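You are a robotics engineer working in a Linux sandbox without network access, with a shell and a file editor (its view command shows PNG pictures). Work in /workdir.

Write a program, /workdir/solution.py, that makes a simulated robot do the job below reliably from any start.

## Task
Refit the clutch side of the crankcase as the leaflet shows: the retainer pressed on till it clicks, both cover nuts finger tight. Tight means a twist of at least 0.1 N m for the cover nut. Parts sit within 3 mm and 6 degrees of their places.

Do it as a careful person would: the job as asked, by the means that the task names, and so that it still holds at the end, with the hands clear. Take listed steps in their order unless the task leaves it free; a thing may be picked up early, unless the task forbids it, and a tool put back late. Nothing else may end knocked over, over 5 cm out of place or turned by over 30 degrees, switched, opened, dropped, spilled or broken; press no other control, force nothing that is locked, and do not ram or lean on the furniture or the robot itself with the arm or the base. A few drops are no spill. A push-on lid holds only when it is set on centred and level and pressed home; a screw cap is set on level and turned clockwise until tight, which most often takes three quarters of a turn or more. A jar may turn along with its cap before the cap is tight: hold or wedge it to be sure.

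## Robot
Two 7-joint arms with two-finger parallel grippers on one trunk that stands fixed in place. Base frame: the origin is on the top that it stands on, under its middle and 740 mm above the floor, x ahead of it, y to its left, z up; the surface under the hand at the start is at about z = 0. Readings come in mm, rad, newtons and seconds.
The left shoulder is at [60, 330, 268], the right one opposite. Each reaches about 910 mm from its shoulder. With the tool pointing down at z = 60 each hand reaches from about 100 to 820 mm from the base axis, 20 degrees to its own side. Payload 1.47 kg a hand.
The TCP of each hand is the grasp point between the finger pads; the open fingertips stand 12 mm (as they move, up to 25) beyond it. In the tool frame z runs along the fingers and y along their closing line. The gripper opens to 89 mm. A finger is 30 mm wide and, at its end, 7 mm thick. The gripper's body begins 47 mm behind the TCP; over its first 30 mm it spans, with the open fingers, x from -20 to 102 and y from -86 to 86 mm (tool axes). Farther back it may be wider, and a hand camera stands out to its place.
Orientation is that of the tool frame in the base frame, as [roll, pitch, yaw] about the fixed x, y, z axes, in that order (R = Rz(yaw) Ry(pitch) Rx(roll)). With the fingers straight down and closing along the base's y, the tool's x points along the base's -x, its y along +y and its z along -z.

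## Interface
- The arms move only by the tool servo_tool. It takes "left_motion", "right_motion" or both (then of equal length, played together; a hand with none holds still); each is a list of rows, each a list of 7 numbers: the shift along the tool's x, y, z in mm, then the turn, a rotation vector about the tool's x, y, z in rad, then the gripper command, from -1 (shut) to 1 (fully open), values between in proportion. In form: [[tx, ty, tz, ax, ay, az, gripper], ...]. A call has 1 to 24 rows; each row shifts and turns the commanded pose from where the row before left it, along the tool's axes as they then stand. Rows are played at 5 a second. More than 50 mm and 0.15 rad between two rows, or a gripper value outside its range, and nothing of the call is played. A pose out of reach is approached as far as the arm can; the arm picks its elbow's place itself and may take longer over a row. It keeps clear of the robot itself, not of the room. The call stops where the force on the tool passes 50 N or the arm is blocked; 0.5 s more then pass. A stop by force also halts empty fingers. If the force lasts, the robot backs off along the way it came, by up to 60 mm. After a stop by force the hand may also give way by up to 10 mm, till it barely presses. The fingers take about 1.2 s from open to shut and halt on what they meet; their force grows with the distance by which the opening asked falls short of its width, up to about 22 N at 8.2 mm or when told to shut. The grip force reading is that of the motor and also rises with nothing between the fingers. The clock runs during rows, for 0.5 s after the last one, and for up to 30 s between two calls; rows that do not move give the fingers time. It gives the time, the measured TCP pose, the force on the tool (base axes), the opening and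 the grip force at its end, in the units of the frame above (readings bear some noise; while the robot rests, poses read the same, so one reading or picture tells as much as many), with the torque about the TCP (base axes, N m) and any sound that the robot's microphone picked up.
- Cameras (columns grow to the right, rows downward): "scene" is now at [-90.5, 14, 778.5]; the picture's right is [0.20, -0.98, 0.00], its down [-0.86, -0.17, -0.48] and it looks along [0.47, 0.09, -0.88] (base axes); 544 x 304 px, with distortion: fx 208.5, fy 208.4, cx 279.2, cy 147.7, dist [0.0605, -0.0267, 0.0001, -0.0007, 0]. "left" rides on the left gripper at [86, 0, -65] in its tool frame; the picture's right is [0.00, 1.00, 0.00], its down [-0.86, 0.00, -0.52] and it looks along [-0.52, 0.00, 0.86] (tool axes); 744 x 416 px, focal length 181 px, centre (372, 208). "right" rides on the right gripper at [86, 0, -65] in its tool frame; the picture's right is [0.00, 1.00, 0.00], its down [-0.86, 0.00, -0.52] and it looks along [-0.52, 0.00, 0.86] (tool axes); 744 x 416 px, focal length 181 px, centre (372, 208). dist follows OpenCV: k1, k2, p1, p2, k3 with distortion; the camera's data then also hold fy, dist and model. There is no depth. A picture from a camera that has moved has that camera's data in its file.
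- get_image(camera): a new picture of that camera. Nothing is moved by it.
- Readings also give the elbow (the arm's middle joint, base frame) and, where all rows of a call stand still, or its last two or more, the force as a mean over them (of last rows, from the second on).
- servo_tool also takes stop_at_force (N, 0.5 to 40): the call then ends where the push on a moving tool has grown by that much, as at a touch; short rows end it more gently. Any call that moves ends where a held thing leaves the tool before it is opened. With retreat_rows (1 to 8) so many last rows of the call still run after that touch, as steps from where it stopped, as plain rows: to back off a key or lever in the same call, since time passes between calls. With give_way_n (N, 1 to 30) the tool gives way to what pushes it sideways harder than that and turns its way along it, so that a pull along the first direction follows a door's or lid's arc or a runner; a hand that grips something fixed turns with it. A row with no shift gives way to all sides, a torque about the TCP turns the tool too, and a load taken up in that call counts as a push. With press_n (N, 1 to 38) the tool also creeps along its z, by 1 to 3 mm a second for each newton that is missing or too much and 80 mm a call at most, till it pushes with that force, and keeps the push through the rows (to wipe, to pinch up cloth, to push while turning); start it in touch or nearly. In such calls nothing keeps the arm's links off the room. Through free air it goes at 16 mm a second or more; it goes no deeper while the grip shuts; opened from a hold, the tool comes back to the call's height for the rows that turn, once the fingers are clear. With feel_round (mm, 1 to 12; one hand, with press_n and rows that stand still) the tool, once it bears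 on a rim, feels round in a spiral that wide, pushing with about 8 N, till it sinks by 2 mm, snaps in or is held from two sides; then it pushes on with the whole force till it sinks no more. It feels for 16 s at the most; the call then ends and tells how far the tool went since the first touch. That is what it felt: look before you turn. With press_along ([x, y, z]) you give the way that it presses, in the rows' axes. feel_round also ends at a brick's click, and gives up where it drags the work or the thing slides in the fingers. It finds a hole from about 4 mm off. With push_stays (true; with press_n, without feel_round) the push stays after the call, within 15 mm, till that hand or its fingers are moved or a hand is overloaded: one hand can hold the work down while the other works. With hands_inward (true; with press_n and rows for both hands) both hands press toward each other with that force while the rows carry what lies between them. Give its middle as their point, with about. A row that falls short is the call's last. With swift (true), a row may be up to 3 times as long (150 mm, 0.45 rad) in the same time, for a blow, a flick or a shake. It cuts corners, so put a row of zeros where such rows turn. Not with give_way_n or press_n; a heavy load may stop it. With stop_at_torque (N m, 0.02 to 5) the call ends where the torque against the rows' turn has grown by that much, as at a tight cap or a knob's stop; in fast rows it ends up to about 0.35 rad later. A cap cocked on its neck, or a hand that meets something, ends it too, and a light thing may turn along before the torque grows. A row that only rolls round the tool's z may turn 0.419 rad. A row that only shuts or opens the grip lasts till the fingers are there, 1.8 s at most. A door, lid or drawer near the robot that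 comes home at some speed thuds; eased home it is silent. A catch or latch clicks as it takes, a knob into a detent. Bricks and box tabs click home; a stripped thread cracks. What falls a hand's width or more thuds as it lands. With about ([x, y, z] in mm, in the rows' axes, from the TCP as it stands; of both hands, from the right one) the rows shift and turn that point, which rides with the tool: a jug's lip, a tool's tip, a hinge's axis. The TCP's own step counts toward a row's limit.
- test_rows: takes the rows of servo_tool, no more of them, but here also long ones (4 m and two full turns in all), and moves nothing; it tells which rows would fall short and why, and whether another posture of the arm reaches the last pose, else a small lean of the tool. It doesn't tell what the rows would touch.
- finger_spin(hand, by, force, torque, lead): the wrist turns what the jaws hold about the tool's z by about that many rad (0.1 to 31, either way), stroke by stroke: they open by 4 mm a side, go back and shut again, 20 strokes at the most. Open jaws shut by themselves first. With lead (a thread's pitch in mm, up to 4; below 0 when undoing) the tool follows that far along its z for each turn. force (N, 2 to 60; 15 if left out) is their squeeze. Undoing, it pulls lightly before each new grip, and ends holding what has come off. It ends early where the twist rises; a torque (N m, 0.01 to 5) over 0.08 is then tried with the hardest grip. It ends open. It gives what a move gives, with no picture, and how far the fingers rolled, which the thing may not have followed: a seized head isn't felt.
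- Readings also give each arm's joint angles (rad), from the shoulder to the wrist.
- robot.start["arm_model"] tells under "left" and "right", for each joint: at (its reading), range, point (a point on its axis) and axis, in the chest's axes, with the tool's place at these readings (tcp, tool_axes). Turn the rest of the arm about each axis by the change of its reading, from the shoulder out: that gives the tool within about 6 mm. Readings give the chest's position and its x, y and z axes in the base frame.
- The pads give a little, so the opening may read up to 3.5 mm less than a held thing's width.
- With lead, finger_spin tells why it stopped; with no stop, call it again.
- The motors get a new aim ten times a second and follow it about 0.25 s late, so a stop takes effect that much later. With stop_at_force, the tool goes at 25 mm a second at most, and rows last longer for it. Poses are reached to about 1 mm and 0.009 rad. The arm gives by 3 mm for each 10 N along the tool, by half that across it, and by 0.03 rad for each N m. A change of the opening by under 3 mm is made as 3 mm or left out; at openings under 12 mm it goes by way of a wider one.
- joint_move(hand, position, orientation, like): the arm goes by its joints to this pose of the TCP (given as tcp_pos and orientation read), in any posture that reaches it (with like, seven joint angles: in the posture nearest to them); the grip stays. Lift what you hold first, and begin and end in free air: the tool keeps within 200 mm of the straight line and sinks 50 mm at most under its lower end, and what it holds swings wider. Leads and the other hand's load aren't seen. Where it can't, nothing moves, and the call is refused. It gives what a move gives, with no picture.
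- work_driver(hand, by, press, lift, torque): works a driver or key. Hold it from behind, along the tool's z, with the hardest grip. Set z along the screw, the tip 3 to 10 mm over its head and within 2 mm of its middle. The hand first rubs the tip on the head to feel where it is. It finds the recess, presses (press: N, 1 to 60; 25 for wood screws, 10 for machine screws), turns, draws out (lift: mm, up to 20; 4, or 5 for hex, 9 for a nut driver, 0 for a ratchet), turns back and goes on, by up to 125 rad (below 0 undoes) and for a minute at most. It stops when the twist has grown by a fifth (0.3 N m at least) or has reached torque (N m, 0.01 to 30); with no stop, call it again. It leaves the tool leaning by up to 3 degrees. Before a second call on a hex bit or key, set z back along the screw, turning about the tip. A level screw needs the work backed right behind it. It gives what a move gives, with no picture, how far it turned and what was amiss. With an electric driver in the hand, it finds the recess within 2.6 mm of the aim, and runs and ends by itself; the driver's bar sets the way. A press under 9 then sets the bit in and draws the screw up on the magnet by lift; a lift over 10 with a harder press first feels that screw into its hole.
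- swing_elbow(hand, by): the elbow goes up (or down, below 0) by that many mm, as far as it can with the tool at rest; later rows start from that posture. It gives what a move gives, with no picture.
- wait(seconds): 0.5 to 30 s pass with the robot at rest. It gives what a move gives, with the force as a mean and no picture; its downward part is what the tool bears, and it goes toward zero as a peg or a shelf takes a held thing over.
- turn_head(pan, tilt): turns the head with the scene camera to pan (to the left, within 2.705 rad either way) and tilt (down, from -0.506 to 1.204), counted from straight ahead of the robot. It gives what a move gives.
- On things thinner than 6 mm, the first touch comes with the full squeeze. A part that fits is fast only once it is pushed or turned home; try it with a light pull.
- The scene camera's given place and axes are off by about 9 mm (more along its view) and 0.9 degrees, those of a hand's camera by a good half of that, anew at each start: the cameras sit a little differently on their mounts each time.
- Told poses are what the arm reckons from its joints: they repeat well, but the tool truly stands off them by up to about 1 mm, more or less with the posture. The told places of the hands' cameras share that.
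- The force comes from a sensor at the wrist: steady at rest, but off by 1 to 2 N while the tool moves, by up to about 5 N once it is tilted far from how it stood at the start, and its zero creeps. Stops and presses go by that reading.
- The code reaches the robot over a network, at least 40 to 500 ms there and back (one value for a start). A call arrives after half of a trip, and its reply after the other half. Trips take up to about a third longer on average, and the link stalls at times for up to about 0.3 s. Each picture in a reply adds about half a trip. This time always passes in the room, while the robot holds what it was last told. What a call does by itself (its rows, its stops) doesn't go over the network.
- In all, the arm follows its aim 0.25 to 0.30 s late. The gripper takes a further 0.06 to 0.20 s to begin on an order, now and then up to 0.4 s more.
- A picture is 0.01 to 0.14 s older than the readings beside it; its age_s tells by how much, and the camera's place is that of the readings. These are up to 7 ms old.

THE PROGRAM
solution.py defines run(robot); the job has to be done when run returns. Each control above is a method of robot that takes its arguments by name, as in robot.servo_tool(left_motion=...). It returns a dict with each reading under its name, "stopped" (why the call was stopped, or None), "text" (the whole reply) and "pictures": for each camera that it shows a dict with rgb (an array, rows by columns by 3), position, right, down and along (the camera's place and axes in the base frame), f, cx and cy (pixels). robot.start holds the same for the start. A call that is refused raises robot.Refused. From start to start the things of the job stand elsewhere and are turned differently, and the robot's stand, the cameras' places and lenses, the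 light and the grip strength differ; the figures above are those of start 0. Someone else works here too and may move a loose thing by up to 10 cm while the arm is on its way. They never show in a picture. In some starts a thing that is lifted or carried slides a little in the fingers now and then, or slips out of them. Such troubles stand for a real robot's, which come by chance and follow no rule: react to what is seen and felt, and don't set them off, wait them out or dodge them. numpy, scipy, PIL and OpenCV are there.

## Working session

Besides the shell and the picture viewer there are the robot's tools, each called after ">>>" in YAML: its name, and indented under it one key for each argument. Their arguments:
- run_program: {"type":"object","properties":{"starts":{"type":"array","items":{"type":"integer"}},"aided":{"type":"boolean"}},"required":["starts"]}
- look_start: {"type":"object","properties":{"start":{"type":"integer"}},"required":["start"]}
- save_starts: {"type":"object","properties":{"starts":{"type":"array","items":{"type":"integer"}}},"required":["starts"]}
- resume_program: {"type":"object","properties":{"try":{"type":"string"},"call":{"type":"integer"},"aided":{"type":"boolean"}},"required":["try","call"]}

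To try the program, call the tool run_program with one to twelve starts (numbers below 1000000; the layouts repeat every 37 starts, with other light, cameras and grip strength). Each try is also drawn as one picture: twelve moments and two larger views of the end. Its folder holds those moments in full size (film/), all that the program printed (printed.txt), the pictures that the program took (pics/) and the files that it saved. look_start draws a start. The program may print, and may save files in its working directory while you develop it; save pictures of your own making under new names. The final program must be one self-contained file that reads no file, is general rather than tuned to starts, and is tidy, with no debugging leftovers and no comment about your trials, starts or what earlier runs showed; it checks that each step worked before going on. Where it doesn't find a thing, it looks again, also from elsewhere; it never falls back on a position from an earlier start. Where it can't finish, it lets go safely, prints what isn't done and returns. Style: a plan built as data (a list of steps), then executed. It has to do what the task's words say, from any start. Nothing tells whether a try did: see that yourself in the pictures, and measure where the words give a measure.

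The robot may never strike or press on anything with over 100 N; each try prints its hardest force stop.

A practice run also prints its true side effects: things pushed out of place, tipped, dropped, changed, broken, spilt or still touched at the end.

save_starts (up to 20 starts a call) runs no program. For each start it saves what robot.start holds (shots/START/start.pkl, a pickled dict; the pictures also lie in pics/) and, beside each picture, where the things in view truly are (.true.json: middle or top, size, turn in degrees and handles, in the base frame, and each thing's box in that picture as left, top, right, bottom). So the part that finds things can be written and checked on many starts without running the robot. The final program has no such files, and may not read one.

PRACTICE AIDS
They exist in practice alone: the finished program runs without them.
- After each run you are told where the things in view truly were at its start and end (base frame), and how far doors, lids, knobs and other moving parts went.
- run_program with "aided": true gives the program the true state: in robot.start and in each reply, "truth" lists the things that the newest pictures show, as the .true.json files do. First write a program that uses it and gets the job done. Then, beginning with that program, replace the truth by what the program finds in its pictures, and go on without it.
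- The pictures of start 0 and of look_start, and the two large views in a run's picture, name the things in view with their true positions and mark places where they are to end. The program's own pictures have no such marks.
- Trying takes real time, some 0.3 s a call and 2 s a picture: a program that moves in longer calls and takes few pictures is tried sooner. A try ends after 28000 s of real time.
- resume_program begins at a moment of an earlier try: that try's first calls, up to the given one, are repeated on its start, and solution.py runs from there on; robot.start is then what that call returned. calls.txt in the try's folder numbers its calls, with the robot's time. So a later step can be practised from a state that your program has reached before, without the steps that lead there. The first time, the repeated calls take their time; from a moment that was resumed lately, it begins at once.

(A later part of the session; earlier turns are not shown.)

```bash
cd /workdir/dev; cat p9_grip.py; sed -n 1,215p p10_job.py
```

```text
from p8_bench import *
#---
# ---------------------------------------------------------------- how to grip

LEAST_LEAN, MOST_LEAN = -0.6, 1.15           # of the tool, at the bench
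LEVEL = 0.05                                 # a part that tilts less than this counts as level
DETOUR = 4.0                                 # the cost of setting a part down to grip it anew
JAW_PLAY = 14.0                              # by which the open fingers are wider than the part


@dataclass(eq=False)
class Load:
    part: Part
    held: np.ndarray                         # the part's pose in the tool's frame
    width: float

    def lean(self):
        """The tool's lean, within its limits, at which the part is nearest to level."""
        lean = self.part.righting(np.arctan2(self.held[0, 2], -self.held[2, 2]))
        return float(np.clip(lean, LEAST_LEAN, MOST_LEAN))


@dataclass(eq=False)
class Grip:
    held: np.ndarray
    width: float                             # of the part where the fingers meet it
    opening: float                           # of the fingers before they close
    spare: float                             # how much higher the fingers would still hold it
    direct: bool                             # whether the part can go straight to its seat


def bite(part, leans, asides, depths):
    """For each grip: the share of the part's flank between the pads, and whether they reach its skirt."""
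    half, foot, top = part.flanks
    radius, rim = part.skirt

    def covered(across, up, margin):
        x = np.outer(np.cos(leans), across) + np.outer(np.sin(leans), up) - asides[:, None]
        z = np.outer(np.sin(leans), across) - np.outer(np.cos(leans), up) - depths[:, None]
        return (np.abs(x) < 15 + margin) & (z < margin)

    across, up = np.meshgrid(np.linspace(-half, half, 5), (np.arange(10) - 4.5) / 10 * (top - foot))
    chord = np.linspace(-1, 1, 9) * np.sqrt(max(radius ** 2 - part.width ** 2 / 4, 0))
    skirt = covered(chord, np.full(9, rim - (foot + top) / 2), 0.9).any(1) & (radius > 0)
    return covered(across.ravel(), up.ravel(), 0).mean(1), skirt


def grips_on(part, pose):
    """Tool poses in the part's frame that grip its flanks, with their widths, spare depths and costs."""
    half, foot, top = part.flanks
    tilted = tilt_of(pose) > LEVEL
    free = not part.closing or (tilted and part.small)
    ways = heading(pose[2]) * tilted + np.arange(12) * np.pi / 12 if free else part.closing
    turns = [(way + side, lean) for way in ways for side in (np.pi / 2, -np.pi / 2) for lean in np.arange(-18, 24) * 0.15]
    frames = np.array([pointing_down(UP * (foot + top) / 2, *turn) for turn in turns])
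    world = pose @ frames
    lean, roll = np.arctan2(world[:, 2, 0], -world[:, 2, 2]), np.abs(world[:, 2, 1])
    usable = np.flatnonzero((lean > LEAST_LEAN - 0.01) & (lean < MOST_LEAN) & (roll < (0.55 if part is COVER else 0.2)))
    k, aside, depth = np.reshape(np.meshgrid(usable, (0, -5, 5, -10, 10), np.arange(-3, 11.0)), (3, -1))
    k = k.astype(int)
    against = np.array(turns)[k, 1]
    share, skirt = bite(part, against, aside, depth)
    spare = sum(bite(part, against, aside, depth - less)[0] > 0.25 for less in range(1, 8))
    widths = np.where(skirt, 2 * part.skirt[0], part.width)
    righting = part.righting(against)
    costs = (3 * (1 - share) + np.abs(aside) / 8 + 1.2 * np.abs(lean[k]) + 4 * roll[k] + 2 * skirt
             + 8 * np.abs(righting - np.clip(righting, LEAST_LEAN, MOST_LEAN))
             + 0.1 * np.abs(depth - (top - foot) / 2 - 1.5) + 0.8 * np.maximum(5.5 - depth - (top - foot) / 2, 0))
    keep = (share > 0.25) & (widths < 70)
    grips = frames[k][keep]
    tips = np.array([tip_reach(width) for width in widths[keep]])
    grips[:, :3, 3] += grips[:, :3, 0] * aside[keep, None] + grips[:, :3, 2] * (depth[keep] - tips)[:, None]
    return grips, widths[keep], spare[keep], costs[keep]


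def touches_on(top):
    """Poses at which the shut fingertips rest on a point, with their costs."""
    tools, costs = [], []
    for yaw, lean, roll in product(np.arange(36) * np.pi / 18, np.arange(-3, 7) * 0.2, np.arange(-2, 3) * 0.2):
        tool = pointing_down(top, yaw, lean) @ frame(turn=(roll, 0, 0))
        for x in [-15 * np.sign(lean)] if lean else (0, -11, 11):
            tools.append(shifted(tool, -tool[:3, :3] @ (x, -7 * np.sign(roll and tool[2, 1]), tip_reach(0))))
            costs.append(abs(x) / 15 + abs(lean) + 3 * abs(roll))
    return np.array(tools), np.array(costs)


def pulls_for(part, pose, room):
    """Level shifts along which the part can be dragged, those that end most in the open first."""
    pulls = np.array([(*pull, 0) for length in (25, 45, 80) for pull in polygon(length, 16)])
    way = carry(pose, part.corners) + np.linspace(0.2, 1, 9)[:, None, None, None] * pulls[:, None]
    climb = np.maximum(room.height(way) - way[..., 2] - 2, 0).mean((0, 2))
    ends = carry(pose, part.middle) + pulls[:, None] + ring_of(part.size[1] / 2 + 12, 0)
    walled = np.minimum(room.height(ends, 3), 50).mean(1)
    return pulls[np.argsort(walled / 10 + norm(pulls) / 100 + 4 * climb + 99 * (climb > 0.7))[:(climb <= 0.7).sum()]]
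from p9_grip import *
#---
# ---------------------------------------------------------------- the job

@dataclass(eq=False)
class Step:
    name: str
    part: Part
    seat: tuple                              # where the part's foot belongs, on the crankcase
    entry: float                             # the foot's height where it meets the shaft or stud
    finish: str                              # "slide", "click" or "screw"
    feeler: tuple                            # where (x), how far open and how high the fingers feel it
    engaged: float = 0.0                     # a height of the foot below which nothing can catch it
    drop: float = 0.0                        # how far above its seat it may be let go
    keyed: bool = False                      # whether it has to be turned like the part before it


PLAN = [
    Step("needle bearing on the shaft", BEARING, (0, 0, 66.3), 84.5, "slide", (0, 13, 81), 76),
    Step("clutch drum on the bearing", DRUM, (0, 0, 55), 71, "slide", (0, 32, 69), 65),
    Step("rim sprocket on the splines", SPROCKET, (0, 0, 69), 84.5, "slide", (0, 29, 78), 76.5, keyed=True),
    Step("retainer pressed on", RETAINER, (0, 0, 81), 84.5, "click", (0, 0, 91)),
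    Step("side plate on the studs", PLATE, (90, 0, 70), 103, "slide", (90, 33, 72), 87, drop=9),
    Step("cover on the studs", COVER, (0, 0, 72), 103, "slide", (90, 24, 95), 84),
    Step("first cover nut tight", NUT, (STUDS[0], 0, 95), 103, "screw", (STUDS[0], 9, 107)),
    Step("second cover nut tight", NUT, (STUDS[1], 0, 95), 103, "screw", (STUDS[1], 9, 107)),
]
MOST_TRIES = 8
THREAD_PITCH, NUT_TWIST = 1.25, 0.2          # mm, N m


def step_before(step):
    return PLAN[PLAN.index(step) - 1] if step is not PLAN[0] else None


class Fitter:
    def __init__(self, robot, bench):
        self.robot, self.bench, self.hand, self.room = robot, bench, bench.hand, bench.room
        self.fitted = {}                     # by step: the pose of its part
        self.failed = []                     # tool poses at which a grip came to nothing
        self.doubted = None                  # a step whose part may have been disturbed since
        self.rejected = None                 # a step whose part has failed its check
        self.stuck = None                    # a step whose part has withstood a pull

    # ------------------------------------------------------------ picking up and setting down

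    def seats(self, step):
        """All poses at which the step's part is at home."""
        case, period = self.bench.case, step.part.period
        if step.part is NUT or not period:
            period = np.pi / 12
        turn = heading(self.fitted[step_before(step)][:, 0]) - heading(case[:, 0]) if step.keyed else 0
        return np.array([case @ frame(step.seat, UP * (turn + yaw)) for yaw in np.arange(0, 6.28, period)])

    def seat_efforts(self, step, grips):
        """For each grip and each seat, how hard it is to set the part there."""
        tools = (self.seats(step)[None] @ grips[:, None]).reshape(-1, 4, 4)
        efforts = self.room.effort(self.hand, tools, [step.part.width + 9], -step.drop - 1)
        return efforts.reshape(len(grips), -1)

    def can_reach(self, tool, above, opening=None):
        route = self.room.route(self.hand, shifted(tool, above * UP), opening)
        return route is not None and self.hand.can_follow(route + [tool])

    def choose_grip(self, step, pose, direct):
        """The best grip that the arm can get to, if there is any."""
        hand, room, part = self.hand, self.room, step.part
        grips, widths, spares, costs = grips_on(part, pose)
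        tools = pose @ grips
        direct = direct & (widths == part.width) & (part.oblong or (tilt_of(pose) < LEVEL) & (grips[:, 2, 2] < -0.999))
        costs += hand.strain(tools)
        for failed in self.failed:
            costs += 1.5 * (norm(tools[:, :3, 3] - failed[:3, 3]) < 25) * (tools[:, :3, 1] @ failed[:3, 1]) ** 8
        order = np.argsort(costs + DETOUR * ~direct)[:np.isfinite(costs).sum()]
        least = -3 if self.lies_flat(part, pose) else 1.2
        for first in range(0, len(order), 1200):
            batch = order[first:first + 1200]
            efforts = np.full((len(batch), 2), np.inf)
            for width in np.unique(widths[batch]):
                same = widths[batch] == width
                for narrow in (0, 1):
                    openings = width + 2, width + JAW_PLAY / (1 + narrow)
                    efforts[same, narrow] = room.effort(hand, tools[batch[same]], openings, least) + narrow
            total, later = costs[batch] + efforts.min(1), np.full(len(batch), np.inf)
            hopeful = [k for k in np.argsort(total) if direct[batch[k]] and np.isfinite(total[k])][:300]
            if hopeful:
                later[hopeful] = self.seat_efforts(step, grips[batch[hopeful]]).min(1)
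            total += np.where(np.isfinite(later), later, DETOUR + later.min(initial=DETOUR))
            for k in unlike(tools[batch], total, 10):
                best = batch[k]
                opening = widths[best] + JAW_PLAY / (1 + efforts[k].argmin())
                if self.can_reach(tools[best], 35, opening):
                    log("  grip", "cost %.2f" % total[k], "lean %.2f" % Load(part, inverse(grips[best]), 0).lean(), "tool", self.bench.say(tools[best]), "held", inverse(grips[best])[:3, 3], "open", opening, "later %.1f" % later[k])  #dbg
                    return Grip(inverse(grips[best]), widths[best], opening, spares[best], later[k] < np.inf)
        return None

    def drag_out(self, step, pose):
        """Drags a cornered part into the open, under the shut fingertips."""
        hand, room, part = self.hand, self.room, step.part
        corners = carry(pose, part.corners)
        height = np.percentile(corners[:, 2], 85)
        tools, costs = touches_on(np.r_[carry(pose, part.middle)[:2], height])
        costs += room.effort(hand, tools, [0], 0)
        tools, costs = tools[np.argsort(costs)[:300]], np.sort(costs)[:300]
        for pull in pulls_for(part, pose, room):
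            sunk = UP * (room.height(pose[:3, 3] + pull) - corners[:, 2].min())
            efforts = sum(room.effort(hand, shifted(tools, by), [0], 0) for by in (pull / 2, pull + sunk / 2))
            for k in unlike(tools, costs + efforts, 4):
                if self.can_reach(tools[k], 30, 0):
                    log("  drag", self.bench.say(tools[k]), pull @ self.bench.case[:3, :3])  #dbg
                    self.bench.lay(step, pose)
                    room.travel(hand, shifted(tools[k], 30 * UP), 0, rest=4)
                    hand.sink(shifted(tools[k], -8 * UP), 2.5)
                    self.press(4, shifted(hand.pose, pull), stop_at_force=15)
                    hand.rise(30, step=8)
                    self.bench.lay(step, shifted(pose, pull + sunk))
                    return True
        return False

    def lies_flat(self, part, pose):
        """Whether it is the thin plate with no room for the fingertips under its edge."""
        corners = carry(pose, part.corners)
        return part is PLATE and (corners[:, 2] - self.bench.ground.height(corners)).min() < 3

    def seen_again(self, part, pose, shots):
        """The pose of a resting part, corrected by a new picture, and its likeness there."""
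        shot = self.hand.look()
        if tilt_of(pose) < LEVEL:
            seen = refine(part.shape, pose, [shot], (2, 2, 0, 0, 0, 0.05 * bool(part.period)))
        else:
            seen = refine(part.shape, pose, shots + [shot], (2, 2, 2, 0.05, 0.05, 0.05))
        log("  again", seen[:3, 3] - pose[:3, 3], round(likeness(part, seen, [shot]), 2))  #dbg
        return seen, likeness(part, seen, [shot])

    def take_hold(self, step, pose, shots, grip):
        hand, bench, part = self.hand, self.bench, step.part
        bench.lay(step, pose)
        self.room.travel(hand, shifted(pose @ inverse(grip.held), 35 * UP), grip.opening, rest=2)
        pose, score = self.seen_again(part, pose, shots)
        if score < 0.5 * SURE:
            raise Mishap("it is no longer where it was")
        tool, flat = pose @ inverse(grip.held), self.lies_flat(part, pose)
        self.failed.append(tool)
        if not (hand.sink(shifted(tool, 22 * UP), 4, 5) and hand.sink(shifted(tool, 8 * UP), 4, 5) and hand.sink(tool)):
            log("  touched", hand.pose[2, 3] - tool[2, 3], hand.force, "spare", grip.spare)  #dbg
            hand.rise(max(tip_reach(grip.width) - tip_reach(grip.opening), 0) + 0.4)
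            if hand.pose[2, 3] - tool[2, 3] > grip.spare + 1 + 4 * flat:
                raise Mishap("something is in the fingers' way")
        if flat:
            self.press(3)
            hand.asked = 0
            self.press(3)
        hand.set_opening(0)
        log("  shut", hand.opening, hand.pose[:3, 3] - tool[:3, 3], hand.force)  #dbg
        if not part.width - 3.5 < hand.opening < grip.width + 3.5:
            hand.set_opening(grip.opening)
            raise Mishap("the fingers missed it")
        self.failed.pop()
        across = hand.pose[:3, 1]
        pose = shifted(pose, across * ((hand.pose @ grip.held - pose)[:3, 3] @ across))
        pose = self.seen_again(part, pose, shots)[0]
        hand.load = Load(part, inverse(hand.pose) @ pose, min(hand.opening, part.width))
        log("  held", hand.load.held[:3, 3])  #dbg
        bench.lay(step, None)

    def lift_off(self, step):
        pose = self.hand.pose @ self.hand.load.held
        if not self.hand.rise(25, step=5, stop_at_force=15):
            self.bench.lay(step, pose)
            self.let_go()
            self.stuck = step
            raise Mishap("it does not come free")

    def set_down(self, step):
        """Sets the held part down level, on a bare spot where it is easy to grip."""
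        hand, room, view, load = self.hand, self.room, self.bench.view, self.hand.load
        case = self.bench.case
        bare = ndimage.binary_closing(view.green, np.ones((3, 3))) & (room.height(view.points) == 0)
        clear = ndimage.distance_transform_edt(bare) * CELL
        spots = view.points[::14, ::14][clear[::14, ::14] > 30]
        out = (spots - hand.shoulder)[:, :2]
        tools, costs = [], []
        for yaw in np.arange(12) * np.pi / 6:
            tool = pointing_down((0, 0, 0), yaw, load.lean())
            part = load.part.resting(np.zeros(3), (tool @ load.held)[:3, :3])
            tools.append(shifted(np.tile(part @ inverse(load.held), (len(spots), 1, 1)), spots))
            cells = (spots[:, None] + carry(part, load.part.hull) - view.points[0, 0]) @ case[:3, :2] / CELL
            gap = ndimage.map_coordinates(clear, np.moveaxis(cells, -1, 0), order=0).min(1)
            turn = wrap(heading(part[:, 0]) - np.arctan2(out[:, 1], out[:, 0])
                        - heading(case[:, 0]) + heading(case[:3, 3] - hand.shoulder))
            costs.append(np.maximum(45 - gap, 0) / 10 + 9 * (gap < 4) + np.abs(norm(out) - 420) / 200
                         + norm(spots - hand.pose[:3, 3]) / 400 + norm(spots - case[:3, 3]) / 300
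                         + load.part.oblong * np.abs(turn))
        tools = np.concatenate(tools)
        costs = np.concatenate(costs) + room.effort(hand, shifted(tools, 20 * UP), [FULL_OPENING], 0)
        for k in unlike(tools, costs, 15):
            if self.can_reach(tools[k], 25):
                break
        else:
            raise Mishap("there is no place to set it down")
        room.travel(hand, shifted(tools[k], 25 * UP))
        hand.sink(shifted(tools[k], -4 * UP), 2.5)
        log("  set down", self.bench.say(hand.pose @ load.held), hand.reply["stopped"])  #dbg
        self.bench.lay(step, hand.pose @ load.held)
        self.let_go(JAW_PLAY)

    def let_go(self, play=9.0):
        self.hand.load = None
        self.hand.set_opening(self.hand.opening + play)
        self.hand.rise(30, step=8)

    # ------------------------------------------------------------ fitting

    def foot(self):
        return (self.hand.pose @ self.hand.load.held)[2, 3]
```

```bash
cd /workdir/dev; sed -n 216,440p p10_job.py; cat off.py sm.sh ed.py
```

```text
    def lower(self, height, aim=None):
        """Lowers the held part, in line with a tool pose, until it touches or its foot is this high."""
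        aim = self.hand.pose if aim is None else aim
        self.hand.sink(shifted(aim, UP * (height - (aim @ self.hand.load.held)[2, 3])))
        log("  lowered", self.bench.say(self.hand.pose @ self.hand.load.held), bool(self.hand.reply["stopped"]))  #dbg

    def press(self, force, end=None, **options):
        """Presses straight down, perhaps on the way to another pose. Tells whether something clicked."""
        way = [] if end is None else [self.hand.pose] * 2 + straight(self.hand.pose, end, 4)
        self.hand.play(way, rest=3, press_n=force, press_along=[float(x) for x in -self.hand.pose[2, :3]], **options)
        log("  press", force, options, self.bench.say(self.hand.pose @ (self.hand.load.held if self.hand.load else np.eye(4))), self.hand.reply["stopped"], [x for x in self.hand.reply["text"].split("\n") if "heard" in x or "went" in x])  #dbg
        return "snap" in self.hand.reply["text"] or "click" in self.hand.reply["text"]

    def line_up(self, step):
        """Brings the held part right over its seat. Gives the tool's pose for the seat."""
        hand, load, part = self.hand, self.hand.load, step.part
        above, grip, seats = step.entry - step.seat[2] + 10, inverse(load.held), self.seats(step)
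        for k in unlike(seats, self.seat_efforts(step, grip[None])[0], 8):
            if self.can_reach(seats[k] @ grip, above):
                break
        else:
            raise Mishap("the seat is out of reach with this grip")
        self.room.travel(hand, shifted(seats[k] @ grip, above * UP), rest=2)
        shot = hand.look()
        carried = hand.pose @ load.held
        spread = (2, 2, 1, 0.02, 0.02, 0.05) if part.oblong else (2, 2, 0, 0, 0, 0.05 * bool(part.period))
        seen = refine(part.shape, carried, [shot], spread)
        case = refine(CASE, self.bench.case, [shot], (1, 1, 0, 0, 0, 0.003))
        log("  hover", "slid", (inverse(hand.pose) @ seen - load.held)[:3, 3], np.degrees(rotvec(seen @ inverse(carried))), round(likeness(part, seen, [shot]), 2), "case", (case - self.bench.case)[:3, 3], round(agreement(CASE, case, [shot])[0], 2), "open", hand.opening)  #dbg
        if norm(seen[:3, 3] - carried[:3, 3]) > 2.5 and not part.oblong or likeness(part, seen, [shot]) < 0.12:
            raise Mishap("it has shifted in the fingers")
        load.held = inverse(hand.pose) @ seen
        aim = case @ inverse(self.bench.case) @ seats[k] @ inverse(load.held)
        hand.sink(shifted(aim, (above - 7) * UP), 4, 5)
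        return aim

    def slide(self, step, aim):
        """Lowers the part over its shaft or studs, and feels for the way in where it catches."""
        self.lower(step.seat[2] - 1, aim)
        for force, width, height in ((8, 3, step.seat[2] + step.drop + 3), (10, 4, step.engaged), (12, 5, step.engaged)):
            if self.foot() > height:
                self.press(force, feel_round=width)
                self.lower(step.seat[2] - 1)
        if self.foot() > step.engaged:
            raise Mishap("it does not go on")
        self.let_go()

    def click(self, step, aim):
        self.lower(step.seat[2], aim)
        if not (self.press(16) or self.press(18, feel_round=3) or self.press(22, feel_round=4)):
            raise Mishap("no click was heard")
        self.let_go()

    def spin(self, way, **options):
        """Turns the nut in the fingers, clockwise if way is 1, until something ends it."""
        hand = self.hand
        for _ in range(4):
            hand.note(self.robot.finger_spin(hand=hand.name, by=31 * way, force=20, lead=THREAD_PITCH * way, **options))
            log("  spin", self.bench.say(hand.pose), hand.reply["stopped"], [x for x in hand.reply["text"].split("\n") if "rolled" in x or "heard" in x], hand.opening)  #dbg
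            if hand.reply["stopped"] or hand.opening < NUT.width + 3:
                break
        return hand.reply["stopped"] or ""

    def screw(self, step, aim):
        self.lower(step.entry - 2, aim)
        self.hand.load = None
        tight = "torque asked for" in self.spin(1, torque=NUT_TWIST)
        self.let_go(6)
        if not tight:
            raise Mishap("it did not come tight")

    def unscrew(self, step):
        hand, load = self.hand, self.hand.load
        self.bench.lay(step, hand.pose @ load.held)
        hand.load = None
        self.spin(-1)
        if abs(hand.opening - NUT.width) > 3:
            self.let_go(6)
            raise Mishap("it does not come off the stud")
        hand.load = load
        self.bench.lay(step, None)

    def check(self, step):
        """Looks at the fitted part and feels how high it stands."""
        hand, bench, part = self.hand, self.bench, step.part
        x, opening, top = step.feeler
        seat = self.seats(step)[0]
        self.fitted.pop(step, None)
        bench.lay(step, seat)
        yaws = heading(bench.case[:, 0]) + np.arange(0, 6.28, np.pi if part.oblong else np.pi / 6)
        tools = np.array([pointing_down(carry(bench.case, (x, 0, top + tip_reach(opening))), yaw) for yaw in yaws])
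        tool = tools[np.argmin(hand.strain(tools) + norm(tools[:, :3, 0] - hand.pose[:3, 0]) / 4)]
        self.room.travel(hand, shifted(tool, UP * (112 - top)), 60, rest=2)
        shot = hand.look()
        pose = refine(part.shape, spun(part, seat, [shot]), [shot], (1, 1, 0, 0, 0, 0.05))
        score = likeness(part, pose, [shot])
        hand.set_opening(opening)
        if hand.sink(shifted(tool, 5 * UP), 4, 5):
            hand.sink(shifted(tool, -4 * UP), 1)
        proud = hand.pose[2, 3] - tool[2, 3]
        log("  check", bench.say(pose), round(score, 2), "proud %.1f" % proud, hand.opening)  #dbg
        hand.rise(115 - top, step=10)
        if score < 0.12 or abs(proud) > 2.5:
            self.rejected = step
            raise Mishap(f"the {part.name} does not sit right")
        self.fitted[step] = frame(seat[:3, 3], pose[:3, :3])
        bench.lay(step, None)
        bench.fix(step, part.shape, self.fitted[step], part.shape)

    def is_home(self, step, pose):
        """Whether a part that was found on the crankcase needs no more than a check."""
        seats = self.seats(step)
        near = norm(seats[0, :3, 3] - pose[:3, 3]) < 3 and np.abs(seats - pose)[:, :3, :3].max((1, 2)).min() < 0.14
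        return near and (step.finish == "slide" or step.finish == "click" and self.stuck is step)

    def pick_up(self, step, trust):
        """Takes a part for the step, setting it down and gripping it anew until it is held squarely.
        With `trust`, a part that is found at home stays there."""
        for _ in range(6):
            pose, shots = self.bench.locate(step)
            if tilt_of(pose) < LEVEL:
                pose = frame(pose[:3, 3], UP * heading(pose[:, 0]))
            if trust and self.is_home(step, pose):
                return
            off_seat = norm((pose[:3, 3] - carry(self.bench.case, step.seat))[:2])
            at_seat = pose[2, 3] > 50 and off_seat < 15 + step.part.size[1] / 2
            if self.doubted and not at_seat:
                doubted, self.doubted = self.doubted, None
                self.check(doubted)
                continue
            self.bench.lay(step, None)
            grip = self.choose_grip(step, pose, not at_seat)
            if grip is None or sum(norm(tool[:3, 3] - pose[:3, 3]) < 60 for tool in self.failed) > 2:
                self.failed.clear()
                if not at_seat and self.drag_out(step, pose):
                    continue
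            if grip is None:
                self.bench.lay(step, pose)
                raise Mishap("no grip on it is in reach")
            self.take_hold(step, pose, shots, grip)
            if step.finish == "screw" and at_seat and off_seat < 4:
                self.unscrew(step)
            self.lift_off(step)
            if grip.direct:
                return
            self.set_down(step)
        raise Mishap("it could not be gripped squarely")

    def fit(self, step):
        self.pick_up(step, trust=self.rejected is not step)
        if self.hand.load:
            self.rejected = None
            aim = self.line_up(step)
            self.doubted = step_before(step)
            self.bench.loose[step] = self.seats(step)[0]
            getattr(self, step.finish)(step, aim)
        self.check(step)
        self.doubted = None

    def free_hand(self, step):
        """After a mishap: sets down what is still held, or notes where it fell, and backs off."""
        hand = self.hand
        for _ in range(3):
            try:
                if hand.load and hand.holds():
                    self.lift_off(step)
                    self.set_down(step)
                break
            except (Mishap, self.robot.Refused) as trouble:
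                print(f"{step.name}: {trouble}")
        if hand.load and not hand.holds():
            pose = hand.pose @ hand.load.held
            middle = carry(pose, step.part.middle)
            self.bench.lay(step, step.part.resting(np.r_[middle[:2], self.bench.ground.height(middle)], pose[:3, :3]))
            hand.load = None
        elif hand.load:
            self.lower(0)
            self.bench.lay(step, hand.pose @ hand.load.held)
            self.let_go()
        hand.rise(30, step=10)
        if hand.wound_up():
            hand.unwind(heading(self.bench.case[:3, 3] - hand.shoulder))


def unlike(poses, costs, most):
    """The indices of the cheapest poses, passing over those that are much like an earlier one."""
    costs = costs.copy()
    for _ in range(most):
        if not np.isfinite(costs).any():
            return
        k = costs.argmin()
        yield k
        gaps = np.abs(poses - poses[k])
        costs[(gaps[:, :3, :3].max((1, 2)) < 0.2) & (gaps[:, :3, 3].max(1) < 80)] = np.inf


def run(robot):
    bench = Bench(robot)
    try:
        bench.get_to_know(robot, PLAN)
    except (Mishap, robot.Refused) as trouble:
        print(f"Nothing is fitted: {trouble}")
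        return
    fitter, tries = Fitter(robot, bench), dict.fromkeys(PLAN, 0)
    while waiting := [step for step in PLAN if step not in fitter.fitted]:
        step = waiting[0]
        if tries[step] >= MOST_TRIES:
            break
        tries[step] += 1
        try:
            log("STEP", step.name, round(fitter.hand.reply["time"]))  #dbg
            fitter.fit(step)
        except (Mishap, robot.Refused) as trouble:
            print(f"{step.name}: {trouble}")
            tries[step] += 3 * isinstance(trouble, Lost)
            fitter.free_hand(step)
    bench.hand.rise(100)
    log("END", round(fitter.hand.reply["time"]), "mem", __import__("resource").getrusage(0).ru_maxrss // 1024, "cpu", round(__import__("time").process_time()))  #dbg
    print("Not done: " + "; ".join(step.name for step in waiting) if waiting else "All is fitted and checked.")
"""offline bench for planning tests"""
import builtins,sys;sys.path.insert(0,'/workdir/dev')
builtins.log=lambda *a:print(*a) if VERB[0] else None
VERB=[True]
from data import *
from p10_job import *
import time
F={**pickle.load(open('../tmp/fitsa.pkl','rb')),**pickle.load(open('../tmp/fitsb.pkl','rb'))}
BY=dict(bearing=BEARING,drum=DRUM,sprocket=SPROCKET,retainer=RETAINER,plate=PLATE,cover=COVER,nut=NUT)
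class Rob:
    Refused=KeyError
    def __init__(s,n): s.start=pickle.load(open('/workdir/shots/%d/start.pkl'%n,'rb'))
    def test_rows(s,**k): return dict(text='every row is in reach')
def bench(n):
    m=layout(n);r=Rob(n);b=Bench(r);h=b.hand=[x for x in b.hands if x.name==m['hand'].name][0]
    b.case,h.eye=F[n,'cal'];m['hand'].eye=h.eye
    h.wall=find_wall(b.case,[Shot(x,r.start['pictures'][x.name],89) for x in b.hands]);b.room.put('wall',WALL,h.wall)
    sh=m['survey'];h.grey=m['hand'].grey=grey_tint(b.case,sh[:3]);b.green=bench_tint(b.case,sh[:3])
    b.fix('case',crankcase_bulk(),b.case,CASE);b.room.put('leaflet',leaflet_bulk(),m['leaf'])
    h.screens['leaflet']=PAGE_EDGES,m['leaf']@ON_STAND;h.screens['pole']=POLE,np.eye(4)
    for e in b.hands:
        foot=frame(e.shoulder*(1,1,0));b.room.put(e.name,ARM_FOOT,foot);h.screens[e.name]=ARM_FOOT,foot
    for x in m['shots']: x.screens=list(h.screens.values())
    b.view=TopView(b.case,b.ground,b.green,sh)
    for k,o in enumerate(b.view.boards()): b.fix(('board',k),Shape(1).block(o,0,10),np.eye(4))
    steps=list(PLAN)
    for k,(nm,t,ss) in enumerate(m['parts']):
        st=[s for s in steps if s.part is BY[nm]]
        if not st: continue
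        steps.remove(st[0])
        if (n,k) in F: b.lay(st[0],F[n,k])
    h.pose=pointing_down(carry(b.case,(0,0,170)),heading(b.case[:3,3]-h.shoulder))
    return b,Fitter(r,b),m
#!/bin/bash
# short summary of a batch: sm.sh 020
cd /workdir/runs; for d in $1_*; do s=${d#*start}; echo "== $d L$((s%37)) $(grep END $d/debug.txt) :: $(grep '^!!' $d/debug.txt | cut -c4-110 | tr '\n' '|')"; done
def sub(f,a,b):
    import glob
    f=glob.glob('/workdir/dev/p%s_*.py'%f)[0]
    s=open(f).read();assert s.count(a)==1,(f,a,s.count(a));open(f,'w').write(s.replace(a,b))
def between(f,a,b,new):
    import glob
    f=glob.glob('/workdir/dev/p%s_*.py'%f)[0]
    s=open(f).read();assert s.count(a)==1,(f,a,s.count(a));i=s.index(a);j=s.index(b,i+1) if b else len(s);open(f,'w').write(s[:i]+new+s[j:])
```

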